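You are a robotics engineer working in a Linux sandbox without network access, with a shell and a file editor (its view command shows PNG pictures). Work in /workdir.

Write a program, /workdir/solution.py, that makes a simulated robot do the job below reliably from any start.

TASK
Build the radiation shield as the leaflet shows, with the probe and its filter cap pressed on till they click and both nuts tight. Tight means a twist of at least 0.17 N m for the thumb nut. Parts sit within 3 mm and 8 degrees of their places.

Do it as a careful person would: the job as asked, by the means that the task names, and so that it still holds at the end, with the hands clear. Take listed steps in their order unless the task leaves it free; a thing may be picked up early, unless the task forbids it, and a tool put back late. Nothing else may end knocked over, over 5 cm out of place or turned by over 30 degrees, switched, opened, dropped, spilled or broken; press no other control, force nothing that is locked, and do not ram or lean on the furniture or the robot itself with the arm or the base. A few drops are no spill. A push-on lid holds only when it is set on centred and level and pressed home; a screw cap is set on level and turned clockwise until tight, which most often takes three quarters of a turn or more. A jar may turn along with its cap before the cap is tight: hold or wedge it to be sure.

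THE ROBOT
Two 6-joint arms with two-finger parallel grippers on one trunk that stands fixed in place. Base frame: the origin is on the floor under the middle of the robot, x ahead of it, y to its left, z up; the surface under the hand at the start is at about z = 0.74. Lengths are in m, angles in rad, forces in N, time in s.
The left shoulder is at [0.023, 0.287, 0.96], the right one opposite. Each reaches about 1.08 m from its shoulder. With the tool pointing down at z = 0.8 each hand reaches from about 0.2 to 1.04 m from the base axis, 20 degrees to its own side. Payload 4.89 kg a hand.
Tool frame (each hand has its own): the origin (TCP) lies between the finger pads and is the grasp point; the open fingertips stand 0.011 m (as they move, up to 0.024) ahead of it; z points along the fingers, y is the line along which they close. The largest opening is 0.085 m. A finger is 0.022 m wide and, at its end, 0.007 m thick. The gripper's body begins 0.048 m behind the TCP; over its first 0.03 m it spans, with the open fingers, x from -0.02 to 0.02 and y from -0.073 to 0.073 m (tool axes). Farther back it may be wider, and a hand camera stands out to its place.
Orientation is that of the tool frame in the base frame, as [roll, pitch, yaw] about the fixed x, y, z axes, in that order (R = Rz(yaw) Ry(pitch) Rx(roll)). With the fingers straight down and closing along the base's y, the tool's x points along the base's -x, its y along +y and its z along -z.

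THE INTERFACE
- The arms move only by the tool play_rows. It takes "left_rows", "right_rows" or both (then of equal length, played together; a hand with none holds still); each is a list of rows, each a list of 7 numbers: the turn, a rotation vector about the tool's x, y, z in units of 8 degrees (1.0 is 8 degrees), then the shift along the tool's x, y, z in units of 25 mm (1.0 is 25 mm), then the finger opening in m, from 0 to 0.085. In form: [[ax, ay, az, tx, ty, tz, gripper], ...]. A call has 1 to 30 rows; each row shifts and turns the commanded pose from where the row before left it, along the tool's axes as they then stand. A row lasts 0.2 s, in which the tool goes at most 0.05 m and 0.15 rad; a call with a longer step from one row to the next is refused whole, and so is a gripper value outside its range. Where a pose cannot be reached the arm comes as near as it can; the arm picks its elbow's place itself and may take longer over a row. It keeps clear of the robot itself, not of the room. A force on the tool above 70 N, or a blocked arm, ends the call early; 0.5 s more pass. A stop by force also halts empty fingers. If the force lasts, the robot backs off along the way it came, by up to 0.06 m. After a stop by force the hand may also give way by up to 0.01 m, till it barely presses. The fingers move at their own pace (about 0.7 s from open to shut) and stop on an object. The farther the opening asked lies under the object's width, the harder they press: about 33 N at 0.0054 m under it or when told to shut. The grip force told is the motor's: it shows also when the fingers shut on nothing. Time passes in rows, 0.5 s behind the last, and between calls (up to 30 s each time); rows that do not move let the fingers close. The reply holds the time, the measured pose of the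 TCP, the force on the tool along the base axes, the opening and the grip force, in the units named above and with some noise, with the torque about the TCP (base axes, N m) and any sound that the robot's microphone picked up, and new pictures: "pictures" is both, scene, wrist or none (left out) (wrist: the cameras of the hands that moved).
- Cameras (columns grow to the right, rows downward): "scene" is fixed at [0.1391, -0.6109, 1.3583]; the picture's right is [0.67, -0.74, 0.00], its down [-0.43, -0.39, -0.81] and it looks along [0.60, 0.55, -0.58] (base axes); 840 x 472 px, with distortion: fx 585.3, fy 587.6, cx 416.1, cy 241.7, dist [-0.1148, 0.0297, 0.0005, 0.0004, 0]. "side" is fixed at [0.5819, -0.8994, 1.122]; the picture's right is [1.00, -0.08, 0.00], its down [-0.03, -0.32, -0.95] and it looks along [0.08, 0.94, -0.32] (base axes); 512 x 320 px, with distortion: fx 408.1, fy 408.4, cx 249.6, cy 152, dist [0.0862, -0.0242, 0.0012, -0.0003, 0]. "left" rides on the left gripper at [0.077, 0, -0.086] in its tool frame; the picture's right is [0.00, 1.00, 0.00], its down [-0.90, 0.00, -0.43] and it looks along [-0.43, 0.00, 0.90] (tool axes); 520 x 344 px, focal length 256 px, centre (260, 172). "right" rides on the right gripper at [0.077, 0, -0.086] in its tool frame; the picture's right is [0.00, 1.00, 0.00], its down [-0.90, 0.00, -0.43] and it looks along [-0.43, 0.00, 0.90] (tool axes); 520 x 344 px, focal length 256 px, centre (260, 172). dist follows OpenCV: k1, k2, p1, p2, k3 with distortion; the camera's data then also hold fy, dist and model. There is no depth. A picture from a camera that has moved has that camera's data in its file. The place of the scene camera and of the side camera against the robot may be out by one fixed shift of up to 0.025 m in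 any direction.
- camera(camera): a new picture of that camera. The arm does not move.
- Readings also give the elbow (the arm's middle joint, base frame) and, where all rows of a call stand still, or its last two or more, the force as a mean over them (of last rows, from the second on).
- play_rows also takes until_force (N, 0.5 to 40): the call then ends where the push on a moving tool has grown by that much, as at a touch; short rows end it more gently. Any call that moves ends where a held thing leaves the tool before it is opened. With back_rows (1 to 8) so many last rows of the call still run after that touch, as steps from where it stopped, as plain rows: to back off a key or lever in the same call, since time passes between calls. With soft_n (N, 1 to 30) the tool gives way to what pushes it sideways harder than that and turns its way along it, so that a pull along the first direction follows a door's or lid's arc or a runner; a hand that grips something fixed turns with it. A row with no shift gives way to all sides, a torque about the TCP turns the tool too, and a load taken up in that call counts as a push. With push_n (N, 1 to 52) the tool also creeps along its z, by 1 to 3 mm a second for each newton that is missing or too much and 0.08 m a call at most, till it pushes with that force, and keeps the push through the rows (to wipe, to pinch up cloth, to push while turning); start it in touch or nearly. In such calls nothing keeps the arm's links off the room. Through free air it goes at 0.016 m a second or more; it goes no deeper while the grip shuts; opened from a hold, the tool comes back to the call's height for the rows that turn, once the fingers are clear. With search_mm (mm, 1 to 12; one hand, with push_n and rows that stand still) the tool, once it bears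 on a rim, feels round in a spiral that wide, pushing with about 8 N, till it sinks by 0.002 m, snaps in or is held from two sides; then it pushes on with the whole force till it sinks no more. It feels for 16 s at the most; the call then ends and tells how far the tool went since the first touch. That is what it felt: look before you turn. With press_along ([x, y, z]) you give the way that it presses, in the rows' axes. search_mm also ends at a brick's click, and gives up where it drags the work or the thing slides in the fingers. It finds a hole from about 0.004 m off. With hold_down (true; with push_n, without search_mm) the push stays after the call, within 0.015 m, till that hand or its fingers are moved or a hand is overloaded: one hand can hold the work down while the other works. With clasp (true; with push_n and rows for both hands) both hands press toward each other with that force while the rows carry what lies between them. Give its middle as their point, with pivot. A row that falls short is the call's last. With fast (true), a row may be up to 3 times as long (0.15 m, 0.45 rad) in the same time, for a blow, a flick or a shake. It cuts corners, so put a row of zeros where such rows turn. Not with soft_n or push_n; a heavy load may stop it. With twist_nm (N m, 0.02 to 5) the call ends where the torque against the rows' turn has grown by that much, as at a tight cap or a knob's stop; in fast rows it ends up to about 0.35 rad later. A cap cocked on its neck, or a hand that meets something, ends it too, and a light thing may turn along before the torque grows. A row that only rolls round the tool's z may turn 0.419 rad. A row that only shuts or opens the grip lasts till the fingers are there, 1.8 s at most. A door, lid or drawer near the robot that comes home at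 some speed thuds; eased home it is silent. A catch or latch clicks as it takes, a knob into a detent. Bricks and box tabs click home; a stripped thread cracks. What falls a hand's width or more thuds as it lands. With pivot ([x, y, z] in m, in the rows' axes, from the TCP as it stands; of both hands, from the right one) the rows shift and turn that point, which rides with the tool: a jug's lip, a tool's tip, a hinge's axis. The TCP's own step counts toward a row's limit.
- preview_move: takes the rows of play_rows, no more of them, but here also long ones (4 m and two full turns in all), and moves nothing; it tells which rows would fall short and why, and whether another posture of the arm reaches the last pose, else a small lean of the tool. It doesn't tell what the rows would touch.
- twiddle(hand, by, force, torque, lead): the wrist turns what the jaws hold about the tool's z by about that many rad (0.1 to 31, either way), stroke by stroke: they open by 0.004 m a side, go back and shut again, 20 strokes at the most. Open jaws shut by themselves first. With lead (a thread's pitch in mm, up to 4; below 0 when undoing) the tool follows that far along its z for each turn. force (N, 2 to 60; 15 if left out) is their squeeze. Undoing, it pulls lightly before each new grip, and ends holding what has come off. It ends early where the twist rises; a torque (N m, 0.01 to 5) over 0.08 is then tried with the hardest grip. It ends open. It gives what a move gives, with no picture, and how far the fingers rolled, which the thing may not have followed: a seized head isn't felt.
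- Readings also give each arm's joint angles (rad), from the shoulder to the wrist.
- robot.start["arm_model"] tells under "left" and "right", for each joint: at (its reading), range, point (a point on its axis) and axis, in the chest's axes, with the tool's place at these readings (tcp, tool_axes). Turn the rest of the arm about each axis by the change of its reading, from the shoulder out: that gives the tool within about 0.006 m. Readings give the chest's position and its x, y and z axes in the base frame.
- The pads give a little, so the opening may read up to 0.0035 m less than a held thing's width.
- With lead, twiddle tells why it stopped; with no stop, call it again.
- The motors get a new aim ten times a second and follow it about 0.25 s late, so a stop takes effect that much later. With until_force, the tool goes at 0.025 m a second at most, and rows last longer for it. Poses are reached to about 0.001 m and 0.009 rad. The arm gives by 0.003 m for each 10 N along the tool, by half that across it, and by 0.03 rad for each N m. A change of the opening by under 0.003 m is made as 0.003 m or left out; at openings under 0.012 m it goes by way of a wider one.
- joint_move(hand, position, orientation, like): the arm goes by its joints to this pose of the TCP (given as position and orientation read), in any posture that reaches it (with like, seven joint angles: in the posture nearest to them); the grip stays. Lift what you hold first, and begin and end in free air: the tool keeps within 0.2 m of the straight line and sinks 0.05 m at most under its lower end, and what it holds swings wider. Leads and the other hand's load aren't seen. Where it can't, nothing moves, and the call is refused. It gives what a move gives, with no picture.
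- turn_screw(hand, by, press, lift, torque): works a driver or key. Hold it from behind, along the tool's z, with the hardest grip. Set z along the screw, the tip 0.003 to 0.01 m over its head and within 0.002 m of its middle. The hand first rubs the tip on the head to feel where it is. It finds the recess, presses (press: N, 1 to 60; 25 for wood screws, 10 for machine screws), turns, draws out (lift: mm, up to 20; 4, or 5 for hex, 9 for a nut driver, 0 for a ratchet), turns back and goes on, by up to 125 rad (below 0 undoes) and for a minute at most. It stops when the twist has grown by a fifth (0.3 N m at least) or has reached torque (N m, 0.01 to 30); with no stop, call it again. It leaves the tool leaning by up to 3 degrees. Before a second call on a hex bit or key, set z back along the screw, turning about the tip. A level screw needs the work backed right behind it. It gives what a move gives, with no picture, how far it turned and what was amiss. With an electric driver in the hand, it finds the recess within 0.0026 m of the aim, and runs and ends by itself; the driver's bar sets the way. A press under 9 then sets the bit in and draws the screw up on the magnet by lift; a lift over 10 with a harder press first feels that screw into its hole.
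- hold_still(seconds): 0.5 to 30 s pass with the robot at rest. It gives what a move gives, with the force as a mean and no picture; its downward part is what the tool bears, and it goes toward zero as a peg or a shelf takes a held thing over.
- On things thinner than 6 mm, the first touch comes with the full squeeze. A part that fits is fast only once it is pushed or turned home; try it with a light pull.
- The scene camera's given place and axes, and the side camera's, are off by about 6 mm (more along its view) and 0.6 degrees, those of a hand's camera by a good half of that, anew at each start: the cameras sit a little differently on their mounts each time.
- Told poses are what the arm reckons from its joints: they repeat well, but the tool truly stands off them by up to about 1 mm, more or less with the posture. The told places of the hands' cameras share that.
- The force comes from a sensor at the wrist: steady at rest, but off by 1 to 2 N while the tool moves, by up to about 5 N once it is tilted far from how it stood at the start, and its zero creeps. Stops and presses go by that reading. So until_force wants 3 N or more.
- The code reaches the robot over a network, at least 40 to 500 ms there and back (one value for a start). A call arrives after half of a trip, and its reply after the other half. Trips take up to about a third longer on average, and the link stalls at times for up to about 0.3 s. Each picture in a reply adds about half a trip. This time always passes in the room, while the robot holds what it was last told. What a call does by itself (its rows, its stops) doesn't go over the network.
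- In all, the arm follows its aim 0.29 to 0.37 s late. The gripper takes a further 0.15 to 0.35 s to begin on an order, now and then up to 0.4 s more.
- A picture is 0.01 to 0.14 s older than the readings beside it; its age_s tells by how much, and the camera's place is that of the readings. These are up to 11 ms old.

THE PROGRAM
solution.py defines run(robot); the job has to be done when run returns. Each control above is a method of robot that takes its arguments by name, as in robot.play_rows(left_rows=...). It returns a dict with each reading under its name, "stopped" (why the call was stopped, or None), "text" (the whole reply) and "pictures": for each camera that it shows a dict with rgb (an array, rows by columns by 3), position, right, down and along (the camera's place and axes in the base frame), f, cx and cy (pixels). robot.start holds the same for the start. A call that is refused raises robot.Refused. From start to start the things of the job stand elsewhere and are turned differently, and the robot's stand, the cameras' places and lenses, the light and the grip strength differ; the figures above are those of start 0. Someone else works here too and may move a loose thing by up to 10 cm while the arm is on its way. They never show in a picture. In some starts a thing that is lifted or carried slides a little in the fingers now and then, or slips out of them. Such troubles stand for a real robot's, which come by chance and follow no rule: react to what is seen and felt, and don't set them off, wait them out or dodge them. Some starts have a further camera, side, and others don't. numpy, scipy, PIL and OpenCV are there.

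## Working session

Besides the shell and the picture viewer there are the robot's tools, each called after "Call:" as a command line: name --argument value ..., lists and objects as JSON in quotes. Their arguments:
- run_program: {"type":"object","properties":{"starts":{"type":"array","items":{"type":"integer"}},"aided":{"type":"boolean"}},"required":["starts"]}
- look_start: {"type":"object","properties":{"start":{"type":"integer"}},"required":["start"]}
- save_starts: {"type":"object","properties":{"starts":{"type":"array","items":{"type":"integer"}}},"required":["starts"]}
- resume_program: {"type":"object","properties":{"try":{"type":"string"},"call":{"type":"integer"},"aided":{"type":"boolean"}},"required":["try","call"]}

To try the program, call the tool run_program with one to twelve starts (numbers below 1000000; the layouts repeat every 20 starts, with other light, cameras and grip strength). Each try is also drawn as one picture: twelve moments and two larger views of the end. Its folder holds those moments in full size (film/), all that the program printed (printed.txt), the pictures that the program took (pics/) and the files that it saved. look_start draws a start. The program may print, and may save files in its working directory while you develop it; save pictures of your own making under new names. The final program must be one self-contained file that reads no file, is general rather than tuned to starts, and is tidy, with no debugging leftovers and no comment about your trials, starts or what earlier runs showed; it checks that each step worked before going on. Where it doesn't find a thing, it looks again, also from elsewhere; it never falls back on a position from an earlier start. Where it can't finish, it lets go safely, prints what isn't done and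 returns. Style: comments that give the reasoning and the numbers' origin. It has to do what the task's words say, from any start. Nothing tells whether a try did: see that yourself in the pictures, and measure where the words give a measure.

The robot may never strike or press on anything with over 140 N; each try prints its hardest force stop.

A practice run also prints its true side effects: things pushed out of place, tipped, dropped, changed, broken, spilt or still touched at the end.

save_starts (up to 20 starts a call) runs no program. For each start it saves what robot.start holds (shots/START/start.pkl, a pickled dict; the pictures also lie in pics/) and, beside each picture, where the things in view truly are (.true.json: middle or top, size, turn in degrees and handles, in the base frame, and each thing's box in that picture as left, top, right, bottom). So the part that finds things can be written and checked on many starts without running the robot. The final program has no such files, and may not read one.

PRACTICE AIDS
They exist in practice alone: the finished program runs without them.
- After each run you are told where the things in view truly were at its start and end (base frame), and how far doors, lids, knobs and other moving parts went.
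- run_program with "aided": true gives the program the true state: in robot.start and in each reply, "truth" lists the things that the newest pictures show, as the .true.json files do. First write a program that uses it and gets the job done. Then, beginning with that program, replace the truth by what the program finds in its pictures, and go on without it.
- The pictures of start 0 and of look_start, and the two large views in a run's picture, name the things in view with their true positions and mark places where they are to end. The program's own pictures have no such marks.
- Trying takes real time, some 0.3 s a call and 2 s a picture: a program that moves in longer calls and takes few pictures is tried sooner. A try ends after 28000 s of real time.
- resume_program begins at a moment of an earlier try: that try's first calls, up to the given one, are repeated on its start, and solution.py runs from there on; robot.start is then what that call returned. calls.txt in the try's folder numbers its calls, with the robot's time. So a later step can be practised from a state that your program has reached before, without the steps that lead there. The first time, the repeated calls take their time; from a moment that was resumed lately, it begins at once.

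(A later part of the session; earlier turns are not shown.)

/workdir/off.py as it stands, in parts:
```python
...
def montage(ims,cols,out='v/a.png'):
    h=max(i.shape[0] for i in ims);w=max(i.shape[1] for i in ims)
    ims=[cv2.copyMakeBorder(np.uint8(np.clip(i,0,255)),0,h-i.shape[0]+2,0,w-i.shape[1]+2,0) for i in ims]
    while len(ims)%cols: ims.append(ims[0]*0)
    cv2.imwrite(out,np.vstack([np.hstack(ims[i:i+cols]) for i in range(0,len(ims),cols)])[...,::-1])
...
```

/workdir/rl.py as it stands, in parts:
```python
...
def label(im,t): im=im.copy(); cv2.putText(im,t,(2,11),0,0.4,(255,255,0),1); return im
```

Call:
run_program --starts '[800,804,805,807,808,809,812,813,814,815,817,818]'

```text
start 800: the program ran to its end; ended at 2278 s after 535 calls; force stops 0; side effects: none; picture: runs/027_start800/film.png
truly, at the start (base frame, m): rod spacer middle [0.641, -0.172, 0.757], turned -157.0 degrees; rod spacer middle [0.885, -0.066, 0.757], turned -34.0 degrees; louvre plate middle [0.673, 0.363, 0.755], turned -129.0 degrees; rod spacer middle [0.69, -0.274, 0.757], turned 9.0 degrees; rod spacer middle [0.643, -0.314, 0.757], turned 75.0 degrees; louvre plate middle [0.644, -0.012, 0.757], turned -30.0 degrees; rod spacer middle [0.757, -0.212, 0.757], turned 105.0 degrees; rod spacer middle [0.722, -0.272, 0.757], turned -170.0 degrees; louvre plate middle [0.884, 0.276, 0.757], turned -11.0 degrees; rod spacer middle [0.641, -0.281, 0.757], turned -15.0 degrees; rod spacer middle [0.704, -0.307, 0.757], turned 41.0 degrees; louvre plate middle [0.845, 0.135, 0.757], turned -90.0 degrees; rod spacer middle [0.625, -0.383, 0.747], turned 43.0 degrees; rod spacer middle [0.809, -0.4, 0.747], turned -19.0 degrees; shield roof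 middle [0.845, -0.17, 0.763], turned -90.0 degrees; air probe middle [0.715, -0.191, 0.758], turned 94.0 degrees
truly, at the end (base frame, m): rod spacer middle [0.799, -0.042, 0.767], turned -142.0 degrees; rod spacer middle [0.799, 0.024, 0.767], turned 177.0 degrees; louvre plate middle [0.8, -0.009, 0.804], turned -90.0 degrees; rod spacer middle [0.8, -0.043, 0.835], turned 9.0 degrees; rod spacer middle [0.799, -0.042, 0.818], turned 108.0 degrees; louvre plate middle [0.8, -0.009, 0.821], turned -90.0 degrees; rod spacer middle [0.8, -0.042, 0.784], turned 142.0 degrees; rod spacer middle [0.799, 0.023, 0.835], turned -154.0 degrees; louvre plate middle [0.8, -0.009, 0.77], turned -90.0 degrees; rod spacer middle [0.799, 0.023, 0.818], turned 3.0 degrees; rod spacer middle [0.8, 0.024, 0.801], turned 100.0 degrees; louvre plate middle [0.8, -0.009, 0.787], turned -90.0 degrees; rod spacer middle [0.8, 0.024, 0.784], turned 81.0 degrees; rod spacer middle [0.799, -0.042, 0.801], turned -19.0 degrees; shield roof middle [0.799, -0.01, 0.844], turned -91.0 degrees; air probe middle [0.799, -0.009, 0.786], turned -154.0 degrees
Trouble with the probe: the grip missed the probe.
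Trouble with the probe: the held thing left the tool.
Trouble with the filter cap: the held thing left the tool.
Trouble with louvre plate 2: the held thing left the tool.
Trouble with the right thumb nut: the held thing left the tool.
The shield is built.

start 804: the program ran to its end; ended at 1616 s after 398 calls; force stops 0; side effects: none; picture: runs/027_start804/film.png
truly, at the start (base frame, m): rod spacer middle [0.39, -0.243, 0.746], turned -79.0 degrees; rod spacer middle [0.471, -0.176, 0.757], turned -67.0 degrees; louvre plate middle [0.497, 0.218, 0.757], turned 22.0 degrees; rod spacer middle [0.446, -0.465, 0.757], turned -10.0 degrees; rod spacer middle [0.621, -0.375, 0.757], turned -38.0 degrees; louvre plate middle [0.451, -0.041, 0.757], turned 162.0 degrees; rod spacer middle [0.568, -0.344, 0.757], turned -111.0 degrees; rod spacer middle [0.726, -0.364, 0.757], turned -66.0 degrees; louvre plate middle [0.645, 0.18, 0.757], turned -90.0 degrees; rod spacer middle [0.728, -0.302, 0.757], turned 175.0 degrees; rod spacer middle [0.483, -0.281, 0.757], turned -165.0 degrees; louvre plate middle [0.634, 0.045, 0.757], turned 77.0 degrees; rod spacer middle [0.433, -0.515, 0.747], turned 32.0 degrees; rod spacer middle [0.535, -0.518, 0.747], turned -2.0 degrees; shield roof middle [0.645, -0.27, 0.763], turned -90.0 degrees; air probe middle [0.442, -0.358, 0.758], turned 150.0 degrees
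truly, at the end (base frame, m): rod spacer middle [0.601, -0.077, 0.835], turned -105.0 degrees; rod spacer middle [0.6, -0.142, 0.767], turned -62.0 degrees; louvre plate middle [0.601, -0.109, 0.804], turned -91.0 degrees; rod spacer middle [0.601, -0.142, 0.784], turned 56.0 degrees; rod spacer middle [0.6, -0.142, 0.835], turned -32.0 degrees; louvre plate middle [0.601, -0.109, 0.821], turned 90.0 degrees; rod spacer middle [0.601, -0.077, 0.818], turned -65.0 degrees; rod spacer middle [0.601, -0.076, 0.767], turned -24.0 degrees; louvre plate middle [0.601, -0.109, 0.787], turned -90.0 degrees; rod spacer middle [0.601, -0.141, 0.801], turned 179.0 degrees; rod spacer middle [0.601, -0.076, 0.784], turned -127.0 degrees; louvre plate middle [0.601, -0.108, 0.77], turned 90.0 degrees; rod spacer middle [0.6, -0.142, 0.818], turned 72.0 degrees; rod spacer middle [0.601, -0.077, 0.801], turned 76.0 degrees; shield roof middle [0.601, -0.11, 0.844], turned -91.0 degrees; air probe middle [0.601, -0.109, 0.786], turned -165.0 degrees
The shield is built.

start 805: the program ran to its end; ended at 1757 s after 433 calls; force stops 0; side effects: none; picture: runs/027_start805/film.png
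truly, at the start (base frame, m): rod spacer middle [0.313, -0.312, 0.757], turned -50.0 degrees; rod spacer middle [0.373, -0.021, 0.757], turned -176.0 degrees; louvre plate middle [0.384, 0.246, 0.757], turned -89.0 degrees; rod spacer middle [0.367, -0.323, 0.757], turned -111.0 degrees; rod spacer middle [0.367, -0.357, 0.757], turned -158.0 degrees; louvre plate middle [0.338, -0.114, 0.757], turned 102.0 degrees; rod spacer middle [0.331, -0.487, 0.747], turned 51.0 degrees; rod spacer middle [0.455, -0.299, 0.757], turned -179.0 degrees; louvre plate middle [0.545, 0.18, 0.757], turned -90.0 degrees; rod spacer middle [0.563, -0.349, 0.757], turned -94.0 degrees; rod spacer middle [0.496, -0.39, 0.757], turned -159.0 degrees; louvre plate middle [0.545, 0.035, 0.757], turned -90.0 degrees; rod spacer middle [0.43, -0.359, 0.757], turned 9.0 degrees; rod spacer middle [0.6, -0.465, 0.757], turned 34.0 degrees; shield roof middle [0.531, -0.267, 0.763], turned -180.0 degrees; air probe middle [0.609, -0.354, 0.758], turned 60.0 degrees
truly, at the end (base frame, m): rod spacer middle [0.5, -0.076, 0.784], turned 20.0 degrees; rod spacer middle [0.5, -0.076, 0.767], turned -164.0 degrees; louvre plate middle [0.5, -0.109, 0.804], turned -90.0 degrees; rod spacer middle [0.499, -0.076, 0.818], turned -22.0 degrees; rod spacer middle [0.499, -0.142, 0.835], turned -126.0 degrees; louvre plate middle [0.5, -0.11, 0.77], turned 91.0 degrees; rod spacer middle [0.5, -0.076, 0.801], turned -179.0 degrees; rod spacer middle [0.499, -0.142, 0.818], turned -134.0 degrees; louvre plate middle [0.5, -0.109, 0.787], turned -90.0 degrees; rod spacer middle [0.5, -0.142, 0.801], turned -47.0 degrees; rod spacer middle [0.499, -0.077, 0.835], turned 174.0 degrees; louvre plate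 middle [0.5, -0.109, 0.821], turned -91.0 degrees; rod spacer middle [0.5, -0.142, 0.767], turned 71.0 degrees; rod spacer middle [0.5, -0.142, 0.784], turned 77.0 degrees; shield roof middle [0.499, -0.11, 0.844], turned -91.0 degrees; air probe middle [0.499, -0.109, 0.786], turned 90.0 degrees
Trouble with louvre plate 1: the held thing left the tool.
The shield is built.

start 807: the program ran to its end; ended at 1645 s after 405 calls; force stops 0; side effects: none; picture: runs/027_start807/film.png
truly, at the start (base frame, m): rod spacer middle [0.301, -0.259, 0.747], turned 20.0 degrees; rod spacer middle [0.595, 0.047, 0.757], turned 38.0 degrees; louvre plate middle [0.403, 0.335, 0.757], turned 91.0 degrees; rod spacer middle [0.452, -0.296, 0.757], turned 114.0 degrees; rod spacer middle [0.504, -0.253, 0.757], turned -34.0 degrees; louvre plate middle [0.339, 0.103, 0.757], turned 126.0 degrees; rod spacer middle [0.624, -0.225, 0.757], turned 1.0 degrees; rod spacer middle [0.617, -0.272, 0.757], turned 45.0 degrees; louvre plate middle [0.556, 0.271, 0.757], turned 86.0 degrees; rod spacer middle [0.327, -0.324, 0.757], turned 55.0 degrees; rod spacer middle [0.361, -0.219, 0.757], turned -101.0 degrees; louvre plate middle [0.545, 0.135, 0.757], turned -90.0 degrees; rod spacer middle [0.382, -0.189, 0.757], turned -168.0 degrees; rod spacer middle [0.529, -0.416, 0.747], turned -87.0 degrees; shield roof middle [0.536, -0.164, 0.763], turned 102.0 degrees; air probe middle [0.317, -0.186, 0.758], turned 41.0 degrees
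truly, at the end (base frame, m): rod spacer middle [0.501, -0.043, 0.818], turned 49.0 degrees; rod spacer middle [0.5, -0.043, 0.767], turned -14.0 degrees; louvre plate middle [0.501, -0.01, 0.787], turned 90.0 degrees; rod spacer middle [0.501, 0.023, 0.767], turned 144.0 degrees; rod spacer middle [0.5, 0.022, 0.835], turned -34.0 degrees; louvre plate middle [0.501, -0.01, 0.821], turned 90.0 degrees; rod spacer middle [0.501, 0.023, 0.784], turned 44.0 degrees; rod spacer middle [0.5, -0.043, 0.801], turned 90.0 degrees; louvre plate middle [0.501, -0.01, 0.804], turned 89.0 degrees; rod spacer middle [0.501, -0.043, 0.784], turned 117.0 degrees; rod spacer middle [0.5, 0.022, 0.818], turned -72.0 degrees; louvre plate middle [0.501, -0.01, 0.77], turned -90.0 degrees; rod spacer middle [0.5, -0.043, 0.835], turned -152.0 degrees; rod spacer middle [0.5, 0.023, 0.801], turned -28.0 degrees; shield roof middle [0.5, -0.011, 0.844], turned 90.0 degrees; air probe middle [0.5, -0.01, 0.786], turned 103.0 degrees
The shield is built.

start 808: the program ran to its end; ended at 2159 s after 568 calls; force stops 0; side effects: none; picture: runs/027_start808/film.png
truly, at the start (base frame, m): rod spacer middle [0.425, -0.104, 0.757], turned 83.0 degrees; rod spacer middle [0.647, -0.037, 0.757], turned 103.0 degrees; louvre plate middle [0.432, 0.374, 0.754], turned -103.0 degrees; rod spacer middle [0.386, -0.243, 0.757], turned 69.0 degrees; rod spacer middle [0.479, -0.28, 0.757], turned -4.0 degrees; louvre plate middle [0.405, -0.009, 0.757], turned -13.0 degrees; rod spacer middle [0.516, -0.245, 0.757], turned 5.0 degrees; rod spacer middle [0.69, -0.241, 0.747], turned 30.0 degrees; louvre plate middle [0.634, 0.28, 0.757], turned -103.0 degrees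; rod spacer middle [0.376, -0.338, 0.757], turned 119.0 degrees; rod spacer middle [0.473, -0.242, 0.757], turned -111.0 degrees; louvre plate middle [0.595, 0.135, 0.757], turned -90.0 degrees; rod spacer middle [0.387, -0.177, 0.757], turned 130.0 degrees; rod spacer middle [0.517, -0.345, 0.757], turned -49.0 degrees; shield roof middle [0.572, -0.161, 0.763], turned -81.0 degrees; air probe middle [0.693, -0.178, 0.748], turned -1.0 degrees
truly, at the end (base frame, m): louvre plate middle [0.55, -0.009, 0.821], turned 90.0 degrees; louvre plate middle [0.55, -0.009, 0.787], turned 90.0 degrees; louvre plate middle [0.55, -0.01, 0.804], turned -90.0 degrees; louvre plate middle [0.549, -0.009, 0.77], turned -90.0 degrees; rod spacer middle [0.55, 0.023, 0.835], turned 74.0 degrees; shield roof middle [0.549, -0.01, 0.844], turned -90.0 degrees; air probe middle [0.55, -0.009, 0.787], turned 15.0 degrees; filter cap middle [0.55, -0.009, 0.81], turned 89.0 degrees; thumb nut middle [0.55, -0.042, 0.855], turned 180.0 degrees; thumb nut middle [0.55, 0.024, 0.855], turned 2.0 degrees; wire brush middle [0.2, -0.68, 0.87], turned -180.0 degrees; base plate middle [0.2, -0.85, 0.856], turned -180.0 degrees
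Trouble with the right spacer under louvre plate 2: the held thing left the tool.
Trouble with the left spacer under louvre plate 2: the held thing left the tool.
Trouble with the roof: the roof did not go on.
Trouble with the left thumb nut: the held thing left the tool.
The shield is built.

start 809: the program ran to its end; ended at 1705 s after 420 calls; force stops 0; side effects: none; picture: runs/027_start809/film.png
truly, at the start (base frame, m): rod spacer middle [0.578, 0.011, 0.757], turned 12.0 degrees; rod spacer middle [0.535, 0.019, 0.757], turned -8.0 degrees; louvre plate middle [0.313, 0.311, 0.757], turned 94.0 degrees; rod spacer middle [0.341, -0.323, 0.757], turned 66.0 degrees; rod spacer middle [0.285, -0.19, 0.757], turned 8.0 degrees; louvre plate middle [0.295, 0.157, 0.757], turned 115.0 degrees; rod spacer middle [0.557, -0.277, 0.757], turned 142.0 degrees; rod spacer middle [0.293, -0.362, 0.757], turned 57.0 degrees; louvre plate middle [0.552, 0.29, 0.757], turned -70.0 degrees; rod spacer middle [0.44, -0.193, 0.757], turned -139.0 degrees; rod spacer middle [0.35, -0.198, 0.757], turned 85.0 degrees; louvre plate middle [0.495, 0.135, 0.757], turned -90.0 degrees; rod spacer middle [0.299, -0.225, 0.757], turned -49.0 degrees; rod spacer middle [0.542, -0.322, 0.757], turned -153.0 degrees; shield roof middle [0.521, -0.143, 0.763], turned -179.0 degrees; air probe middle [0.405, -0.264, 0.758], turned 103.0 degrees
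truly, at the end (base frame, m): louvre plate middle [0.451, -0.009, 0.787], turned 90.0 degrees; louvre plate middle [0.451, -0.009, 0.804], turned 90.0 degrees; rod spacer middle [0.451, -0.042, 0.801], turned -174.0 degrees; rod spacer middle [0.45, -0.042, 0.784], turned 122.0 degrees; louvre plate middle [0.451, -0.009, 0.821], turned -90.0 degrees; louvre plate middle [0.45, -0.009, 0.77], turned -90.0 degrees; rod spacer middle [0.451, 0.024, 0.801], turned -108.0 degrees; shield roof middle [0.45, -0.01, 0.844], turned -90.0 degrees; air probe middle [0.45, -0.009, 0.787], turned 90.0 degrees; filter cap middle [0.45, -0.009, 0.81], turned 180.0 degrees; thumb nut middle [0.45, -0.042, 0.855], turned 131.0 degrees; thumb nut middle [0.45, 0.024, 0.855], turned -112.0 degrees; wire brush middle [0.1, -0.68, 0.87], turned -180.0 degrees; orange t-shirt middle [0.632, 0.513, 0.784], its own corners (two of the hem, then the upper outer ends) [[0.624, 0.607, 0.744], [0.652, 0.503, 0.742], [0.503, 0.594, 0.752], [0.692, 0.582, 0.741]], the middle of its top edge [0.6, 0.403, 0.744], 12% lying open
The shield is built.

start 812: the program ran to its end; ended at 1663 s after 417 calls; force stops 0; side effects: none; picture: runs/027_start812/film.png
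truly, at the start (base frame, m): rod spacer middle [0.501, -0.054, 0.747], turned -158.0 degrees; rod spacer middle [0.823, -0.154, 0.757], turned -7.0 degrees; louvre plate middle [0.609, 0.355, 0.756], turned 9.0 degrees; rod spacer middle [0.517, -0.355, 0.757], turned -139.0 degrees; rod spacer middle [0.68, -0.25, 0.757], turned -147.0 degrees; louvre plate middle [0.595, 0.135, 0.757], turned -90.0 degrees; rod spacer middle [0.633, -0.223, 0.757], turned -21.0 degrees; rod spacer middle [0.639, -0.178, 0.757], turned 27.0 degrees; louvre plate middle [0.745, 0.28, 0.757], turned -90.0 degrees; rod spacer middle [0.573, -0.199, 0.757], turned -76.0 degrees; rod spacer middle [0.597, -0.241, 0.757], turned -18.0 degrees; louvre plate middle [0.745, 0.135, 0.757], turned -90.0 degrees; rod spacer middle [0.541, -0.213, 0.757], turned -96.0 degrees; rod spacer middle [0.688, -0.329, 0.757], turned -134.0 degrees; shield roof middle [0.745, -0.17, 0.763], turned -90.0 degrees; air probe middle [0.714, -0.253, 0.758], turned 79.0 degrees
truly, at the end (base frame, m): rod spacer middle [0.7, 0.023, 0.835], turned 6.0 degrees; louvre plate middle [0.7, -0.01, 0.821], turned -91.0 degrees; rod spacer middle [0.7, -0.042, 0.784], turned -85.0 degrees; rod spacer middle [0.7, -0.043, 0.767], turned -85.0 degrees; louvre plate middle [0.701, -0.009, 0.787], turned -91.0 degrees; rod spacer middle [0.699, -0.042, 0.801], turned 23.0 degrees; rod spacer middle [0.701, 0.023, 0.784], turned 41.0 degrees; louvre plate middle [0.7, -0.009, 0.804], turned -91.0 degrees; rod spacer middle [0.7, 0.023, 0.818], turned -46.0 degrees; louvre plate middle [0.701, -0.01, 0.77], turned -91.0 degrees; rod spacer middle [0.699, -0.042, 0.835], turned -80.0 degrees; rod spacer middle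 [0.7, 0.024, 0.767], turned -93.0 degrees; shield roof middle [0.7, -0.011, 0.844], turned -91.0 degrees; air probe middle [0.7, -0.01, 0.787], turned -106.0 degrees; filter cap middle [0.7, -0.01, 0.81], turned 88.0 degrees; thumb nut middle [0.7, -0.043, 0.854], turned 95.0 degrees
The shield is built.

start 813: the program ran to its end; ended at 1821 s after 395 calls; force stops 0; side effects: none; picture: runs/027_start813/film.png
truly, at the start (base frame, m): rod spacer middle [0.916, -0.049, 0.757], turned 136.0 degrees; rod spacer middle [0.762, -0.143, 0.757], turned -109.0 degrees; louvre plate middle [0.728, 0.361, 0.755], turned -164.0 degrees; rod spacer middle [0.629, -0.325, 0.757], turned -123.0 degrees; rod spacer middle [0.761, -0.222, 0.757], turned 32.0 degrees; louvre plate middle [0.649, -0.033, 0.757], turned -173.0 degrees; rod spacer middle [0.824, -0.259, 0.757], turned -15.0 degrees; rod spacer middle [0.659, -0.285, 0.757], turned 139.0 degrees; louvre plate middle [0.925, 0.287, 0.757], turned -1.0 degrees; rod spacer middle [0.779, -0.275, 0.757], turned -81.0 degrees; rod spacer middle [0.925, -0.196, 0.757], turned -58.0 degrees; louvre plate middle [0.802, 0.138, 0.757], turned 112.0 degrees; rod spacer middle [0.624, -0.364, 0.757], turned 58.0 degrees; rod spacer middle [0.742, -0.391, 0.747], turned 93.0 degrees; shield roof middle [0.845, -0.17, 0.763], turned -90.0 degrees; air probe middle [0.887, -0.274, 0.758], turned 132.0 degrees
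truly, at the end (base frame, m): rod spacer middle [0.799, -0.042, 0.767], turned 124.0 degrees; rod spacer middle [0.8, 0.024, 0.784], turned -91.0 degrees; louvre plate middle [0.801, -0.009, 0.821], turned 90.0 degrees; rod spacer middle [0.8, -0.042, 0.801], turned -81.0 degrees; rod spacer middle [0.8, -0.042, 0.784], turned 86.0 degrees; louvre plate middle [0.8, -0.008, 0.787], turned -90.0 degrees; rod spacer middle [0.8, -0.042, 0.835], turned -1.0 degrees; rod spacer middle [0.8, 0.024, 0.767], turned 170.0 degrees; louvre plate middle [0.8, -0.008, 0.804], turned -90.0 degrees; rod spacer middle [0.801, 0.023, 0.835], turned -67.0 degrees; rod spacer middle [0.8, 0.023, 0.818], turned -14.0 degrees; louvre plate middle [0.799, -0.009, 0.77], turned 90.0 degrees; rod spacer middle [0.8, 0.023, 0.801], turned 120.0 degrees; rod spacer middle [0.8, -0.042, 0.818], turned 122.0 degrees; shield roof middle [0.8, -0.01, 0.844], turned -91.0 degrees; air probe middle [0.8, -0.009, 0.787], turned -91.0 degrees
The shield is built.

start 814: the program ran to its end; ended at 1662 s after 398 calls; force stops 0; side effects: none; picture: runs/027_start814/film.png
truly, at the start (base frame, m): rod spacer middle [0.493, -0.304, 0.746], turned 90.0 degrees; rod spacer middle [0.821, 0.114, 0.757], turned 36.0 degrees; louvre plate middle [0.569, 0.313, 0.757], turned -179.0 degrees; rod spacer middle [0.57, -0.291, 0.757], turned 166.0 degrees; rod spacer middle [0.566, -0.227, 0.757], turned 118.0 degrees; louvre plate middle [0.553, 0.105, 0.757], turned -109.0 degrees; rod spacer middle [0.546, -0.418, 0.747], turned 83.0 degrees; rod spacer middle [0.524, -0.265, 0.757], turned 14.0 degrees; louvre plate middle [0.767, 0.236, 0.757], turned -126.0 degrees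; rod spacer middle [0.538, -0.175, 0.757], turned 114.0 degrees; rod spacer middle [0.65, -0.2, 0.757], turned -15.0 degrees; louvre plate middle [0.545, -0.048, 0.757], turned -179.0 degrees; rod spacer middle [0.654, -0.245, 0.757], turned -39.0 degrees; rod spacer middle [0.594, -0.41, 0.747], turned 134.0 degrees; shield roof middle [0.745, -0.17, 0.763], turned -90.0 degrees; air probe middle [0.531, -0.208, 0.758], turned 10.0 degrees
truly, at the end (base frame, m): rod spacer middle [0.7, 0.023, 0.835], turned -145.0 degrees; rod spacer middle [0.701, 0.024, 0.784], turned -11.0 degrees; louvre plate middle [0.701, -0.009, 0.821], turned 90.0 degrees; rod spacer middle [0.7, -0.042, 0.784], turned -149.0 degrees; rod spacer middle [0.7, -0.042, 0.767], turned 168.0 degrees; louvre plate middle [0.7, -0.009, 0.787], turned -90.0 degrees; rod spacer middle [0.7, 0.023, 0.818], turned 140.0 degrees; rod spacer middle [0.7, -0.042, 0.801], turned 59.0 degrees; louvre plate middle [0.7, -0.009, 0.804], turned -91.0 degrees; rod spacer middle [0.7, 0.023, 0.767], turned 124.0 degrees; rod spacer middle [0.701, 0.023, 0.801], turned 16.0 degrees; louvre plate middle [0.7, -0.01, 0.77], turned -90.0 degrees; rod spacer middle [0.699, -0.042, 0.818], turned 4.0 degrees; rod spacer middle [0.699, -0.042, 0.835], turned 160.0 degrees; shield roof middle [0.701, -0.01, 0.844], turned -90.0 degrees; air probe middle [0.7, -0.01, 0.787], turned -75.0 degrees
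The shield is built.

start 815: the program ran to its end; ended at 2270 s after 567 calls; force stops 0; side effects: none; picture: runs/027_start815/film.png
truly, at the start (base frame, m): rod spacer middle [0.589, -0.131, 0.747], turned 155.0 degrees; rod spacer middle [0.251, -0.297, 0.747], turned -17.0 degrees; louvre plate middle [0.342, 0.307, 0.757], turned -173.0 degrees; rod spacer middle [0.374, -0.275, 0.757], turned -92.0 degrees; rod spacer middle [0.407, -0.247, 0.757], turned -171.0 degrees; louvre plate middle [0.303, 0.075, 0.757], turned 113.0 degrees; rod spacer middle [0.291, -0.392, 0.747], turned 48.0 degrees; rod spacer middle [0.37, -0.301, 0.757], turned 176.0 degrees; louvre plate middle [0.563, 0.291, 0.757], turned -93.0 degrees; rod spacer middle [0.369, -0.248, 0.757], turned 89.0 degrees; rod spacer middle [0.379, -0.185, 0.757], turned -93.0 degrees; louvre plate middle [0.495, 0.135, 0.757], turned -90.0 degrees; rod spacer middle [0.296, -0.226, 0.757], turned -50.0 degrees; rod spacer middle [0.59, -0.349, 0.747], turned -1.0 degrees; shield roof middle [0.495, -0.17, 0.763], turned -90.0 degrees; air probe middle [0.618, -0.248, 0.748], turned -173.0 degrees
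truly, at the end (base frame, m): rod spacer middle [0.451, 0.022, 0.784], turned -174.0 degrees; rod spacer middle [0.451, -0.043, 0.801], turned 44.0 degrees; louvre plate middle [0.451, -0.01, 0.787], turned 90.0 degrees; rod spacer middle [0.45, -0.043, 0.835], turned -62.0 degrees; rod spacer middle [0.451, 0.023, 0.801], turned -145.0 degrees; louvre plate middle [0.451, -0.01, 0.804], turned 90.0 degrees; rod spacer middle [0.451, 0.022, 0.767], turned 71.0 degrees; rod spacer middle [0.451, 0.022, 0.818], turned 161.0 degrees; louvre plate middle [0.451, -0.009, 0.77], turned -91.0 degrees; rod spacer middle [0.45, -0.043, 0.818], turned 178.0 degrees; rod spacer middle [0.451, 0.022, 0.835], turned -67.0 degrees; louvre plate middle [0.451, -0.01, 0.821], turned -90.0 degrees; rod spacer middle [0.45, -0.044, 0.767], turned -16.0 degrees; shield roof middle [0.451, -0.011, 0.844], turned -91.0 degrees; air probe middle [0.45, -0.01, 0.786], turned -165.0 degrees; filter cap middle [0.45, -0.01, 0.81], turned 90.0 degrees
Trouble with the right spacer under louvre plate 1: the held thing left the tool.
Trouble with louvre plate 1: the held thing left the tool.
Trouble with louvre plate 3: the louvre plate did not go on.
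Trouble with the left thumb nut: the held thing left the tool.
The shield is built.

start 817: the program ran to its end; ended at 1789 s after 446 calls; force stops 0; side effects: none; picture: runs/027_start817/film.png
truly, at the start (base frame, m): rod spacer middle [0.795, -0.031, 0.757], turned 146.0 degrees; rod spacer middle [0.842, -0.075, 0.746], turned 91.0 degrees; louvre plate middle [0.559, 0.368, 0.754], turned -53.0 degrees; rod spacer middle [0.656, -0.257, 0.757], turned 153.0 degrees; rod spacer middle [0.544, -0.278, 0.757], turned -178.0 degrees; louvre plate middle [0.53, -0.083, 0.757], turned 137.0 degrees; rod spacer middle [0.638, -0.299, 0.757], turned -74.0 degrees; rod spacer middle [0.638, -0.204, 0.757], turned 99.0 degrees; louvre plate middle [0.745, 0.28, 0.757], turned -90.0 degrees; rod spacer middle [0.517, -0.209, 0.757], turned 21.0 degrees; rod spacer middle [0.517, -0.383, 0.747], turned 99.0 degrees; louvre plate middle [0.745, 0.135, 0.757], turned -90.0 degrees; rod spacer middle [0.597, -0.307, 0.757], turned 56.0 degrees; rod spacer middle [0.646, -0.396, 0.747], turned 38.0 degrees; shield roof middle [0.766, -0.172, 0.763], turned 0.0 degrees; air probe middle [0.601, -0.268, 0.758], turned 75.0 degrees
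truly, at the end (base frame, m): rod spacer middle [0.7, -0.043, 0.767], turned 43.0 degrees; rod spacer middle [0.7, 0.023, 0.835], turned 89.0 degrees; louvre plate middle [0.7, -0.01, 0.821], turned -90.0 degrees; rod spacer middle [0.699, -0.042, 0.801], turned -163.0 degrees; rod spacer middle [0.7, -0.042, 0.784], turned -138.0 degrees; louvre plate middle [0.7, -0.009, 0.787], turned 90.0 degrees; rod spacer middle [0.7, 0.023, 0.801], turned -31.0 degrees; rod spacer middle [0.7, 0.024, 0.784], turned 141.0 degrees; louvre plate middle [0.7, -0.01, 0.804], turned -91.0 degrees; rod spacer middle [0.7, 0.024, 0.767], turned 35.0 degrees; rod spacer middle [0.7, 0.023, 0.818], turned -161.0 degrees; louvre plate middle [0.7, -0.009, 0.77], turned -90.0 degrees; rod spacer middle [0.699, -0.042, 0.818], turned 100.0 degrees; rod spacer middle [0.699, -0.042, 0.835], turned 112.0 degrees; shield roof middle [0.7, -0.01, 0.844], turned 90.0 degrees; air probe middle [0.7, -0.009, 0.786], turned 164.0 degrees
Trouble with the left spacer under the roof: the spacer sits too crooked in the hand.
The shield is built.

start 818: the program ran to its end; ended at 1881 s after 435 calls; force stops 0; side effects: none; picture: runs/027_start818/film.png
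truly, at the start (base frame, m): rod spacer middle [0.364, -0.086, 0.757], turned -103.0 degrees; rod spacer middle [0.397, -0.117, 0.757], turned 71.0 degrees; louvre plate middle [0.483, 0.243, 0.757], turned -161.0 degrees; rod spacer middle [0.698, -0.235, 0.746], turned -94.0 degrees; rod spacer middle [0.394, -0.326, 0.757], turned -175.0 degrees; louvre plate middle [0.396, 0.025, 0.757], turned 46.0 degrees; rod spacer middle [0.37, -0.456, 0.747], turned 114.0 degrees; rod spacer middle [0.374, -0.226, 0.757], turned -58.0 degrees; louvre plate middle [0.683, 0.239, 0.757], turned 172.0 degrees; rod spacer middle [0.516, -0.298, 0.757], turned 121.0 degrees; rod spacer middle [0.625, -0.312, 0.757], turned 69.0 degrees; louvre plate middle [0.639, 0.091, 0.757], turned -115.0 degrees; rod spacer middle [0.432, -0.236, 0.757], turned -56.0 degrees; rod spacer middle [0.655, -0.437, 0.746], turned 2.0 degrees; shield roof middle [0.595, -0.22, 0.763], turned -90.0 degrees; air probe middle [0.438, -0.33, 0.758], turned 46.0 degrees
truly, at the end (base frame, m): rod spacer middle [0.551, -0.026, 0.801], turned -91.0 degrees; rod spacer middle [0.55, -0.092, 0.801], turned 90.0 degrees; louvre plate middle [0.551, -0.059, 0.77], turned 90.0 degrees; rod spacer middle [0.551, -0.027, 0.835], turned -2.0 degrees; rod spacer middle [0.551, -0.026, 0.784], turned -143.0 degrees; louvre plate middle [0.551, -0.059, 0.787], turned 90.0 degrees; rod spacer middle [0.55, -0.092, 0.818], turned 152.0 degrees; rod spacer middle [0.551, -0.092, 0.784], turned -34.0 degrees; louvre plate middle [0.55, -0.059, 0.821], turned 90.0 degrees; rod spacer middle [0.55, -0.027, 0.818], turned 166.0 degrees; rod spacer middle [0.551, -0.027, 0.767], turned 117.0 degrees; louvre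 plate middle [0.551, -0.059, 0.804], turned -91.0 degrees; rod spacer middle [0.55, -0.092, 0.767], turned -42.0 degrees; rod spacer middle [0.55, -0.092, 0.835], turned 104.0 degrees; shield roof middle [0.551, -0.06, 0.844], turned -91.0 degrees; air probe middle [0.55, -0.059, 0.786], turned -149.0 degrees
Trouble with the probe: the held thing left the tool.
The shield is built.
```

```bash
cd /workdir && ls runs/027_start808/pics | tail -6; ls runs/027_start808/pics | wc -l; cat runs/027_start808/pics/$(ls runs/027_start808/pics | grep json | grep -v true | tail -1) | head -c 600; echo; cat runs/027*/printed.txt | grep Trouble | sed 's/.*: //' | sort | uniq -c; grep -l "left the tool" runs/027*/printed.txt | wc -l; cmp solution.py runs/027_start808/solution.py && echo same
cat > ends2.py <<'E'
exec(open('rl.py').read())
ims=[]
for d in sorted(glob.glob('runs/027*')):
    f=sorted(glob.glob(d+'/pics/*.png'))[-1]; im=cv2.imread(f)[...,::-1]
    ims.append(label(np.ascontiguousarray(cv2.resize(im,(390,258),interpolation=cv2.INTER_AREA)),d[-3:]))
montage(ims,4)
E
python3 ends2.py
```

```text
606_right.json
606_right.png
630_right.json
630_right.png
631_right.json
631_right.png
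522
{"position": [0.4351, -0.0595, 1.0018], "right": [-0.0872, 0.9962, -0.0009], "down": [0.6963, 0.0616, 0.7152], "along": [0.7125, 0.0618, -0.699], "f": 256.5, "cx": 260.0, "cy": 172.0, "age_s": 0.03}
      1 the grip missed the probe.
     12 the held thing left the tool.
      1 the louvre plate did not go on.
      1 the roof did not go on.
      1 the spacer sits too crooked in the hand.
5
same
```

View /workdir/v/a.png

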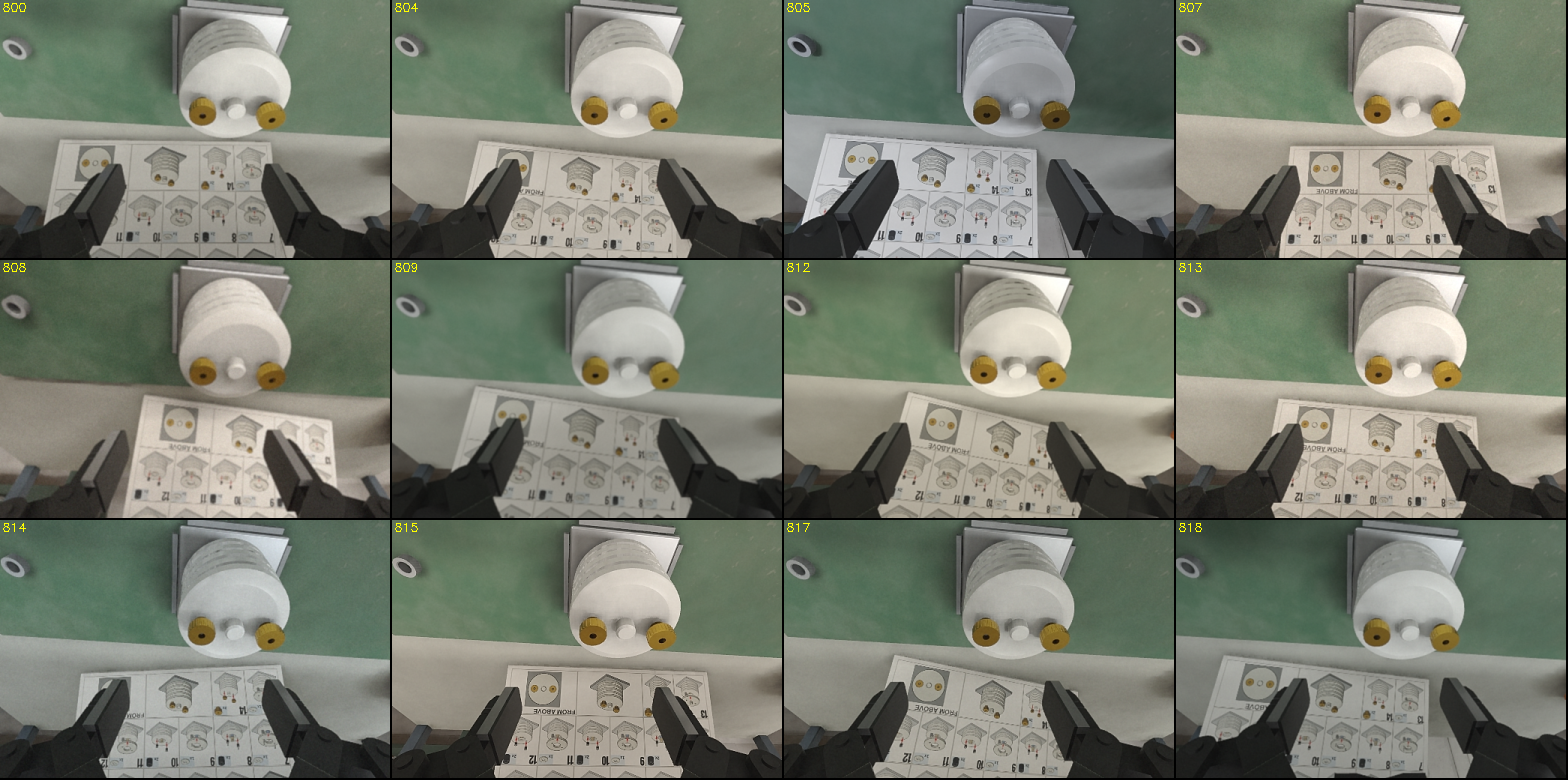

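View /workdir/runs/027_start808/film.png

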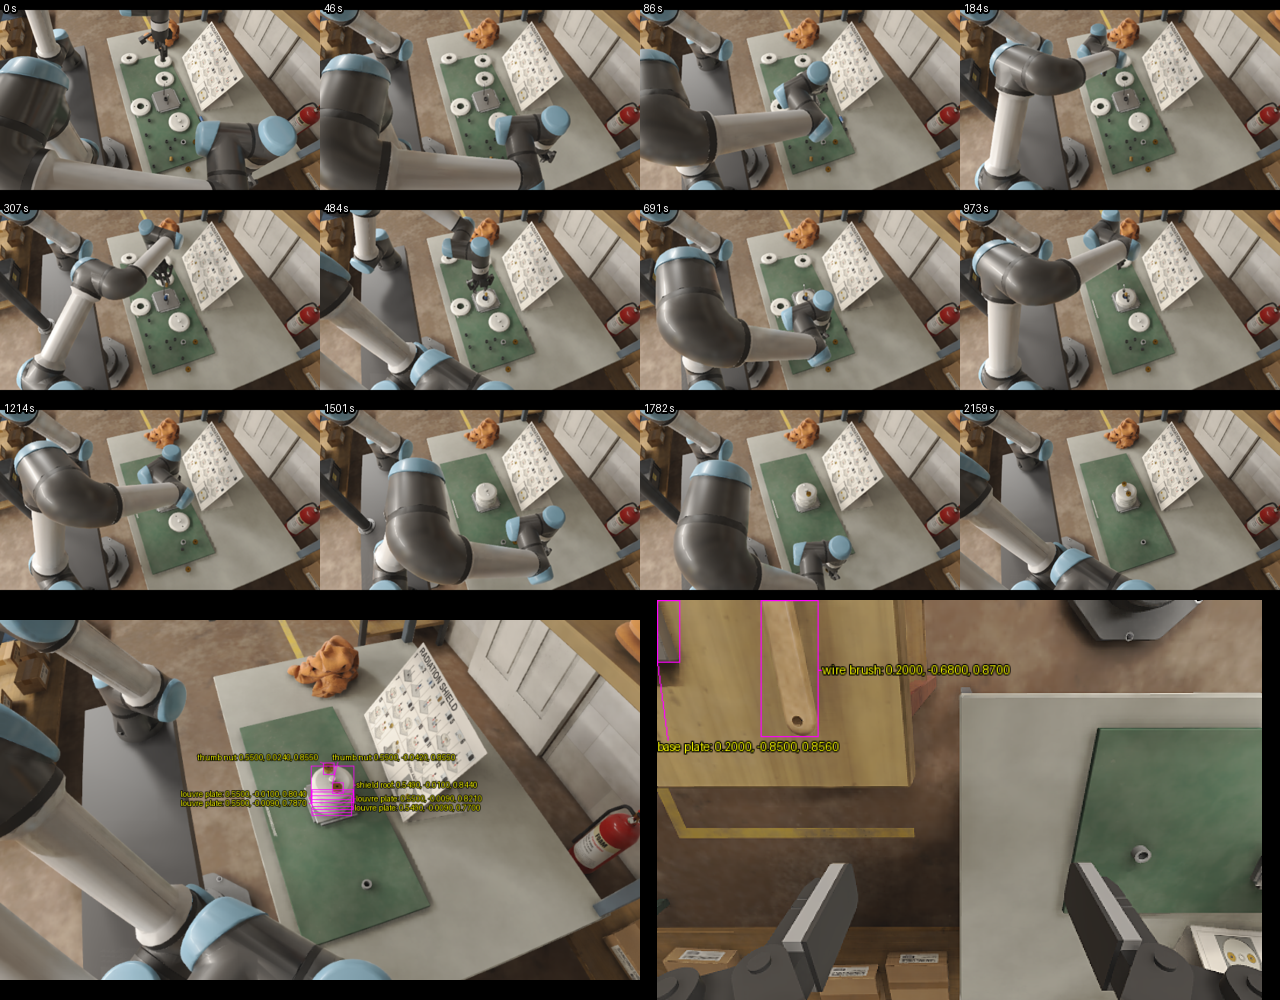

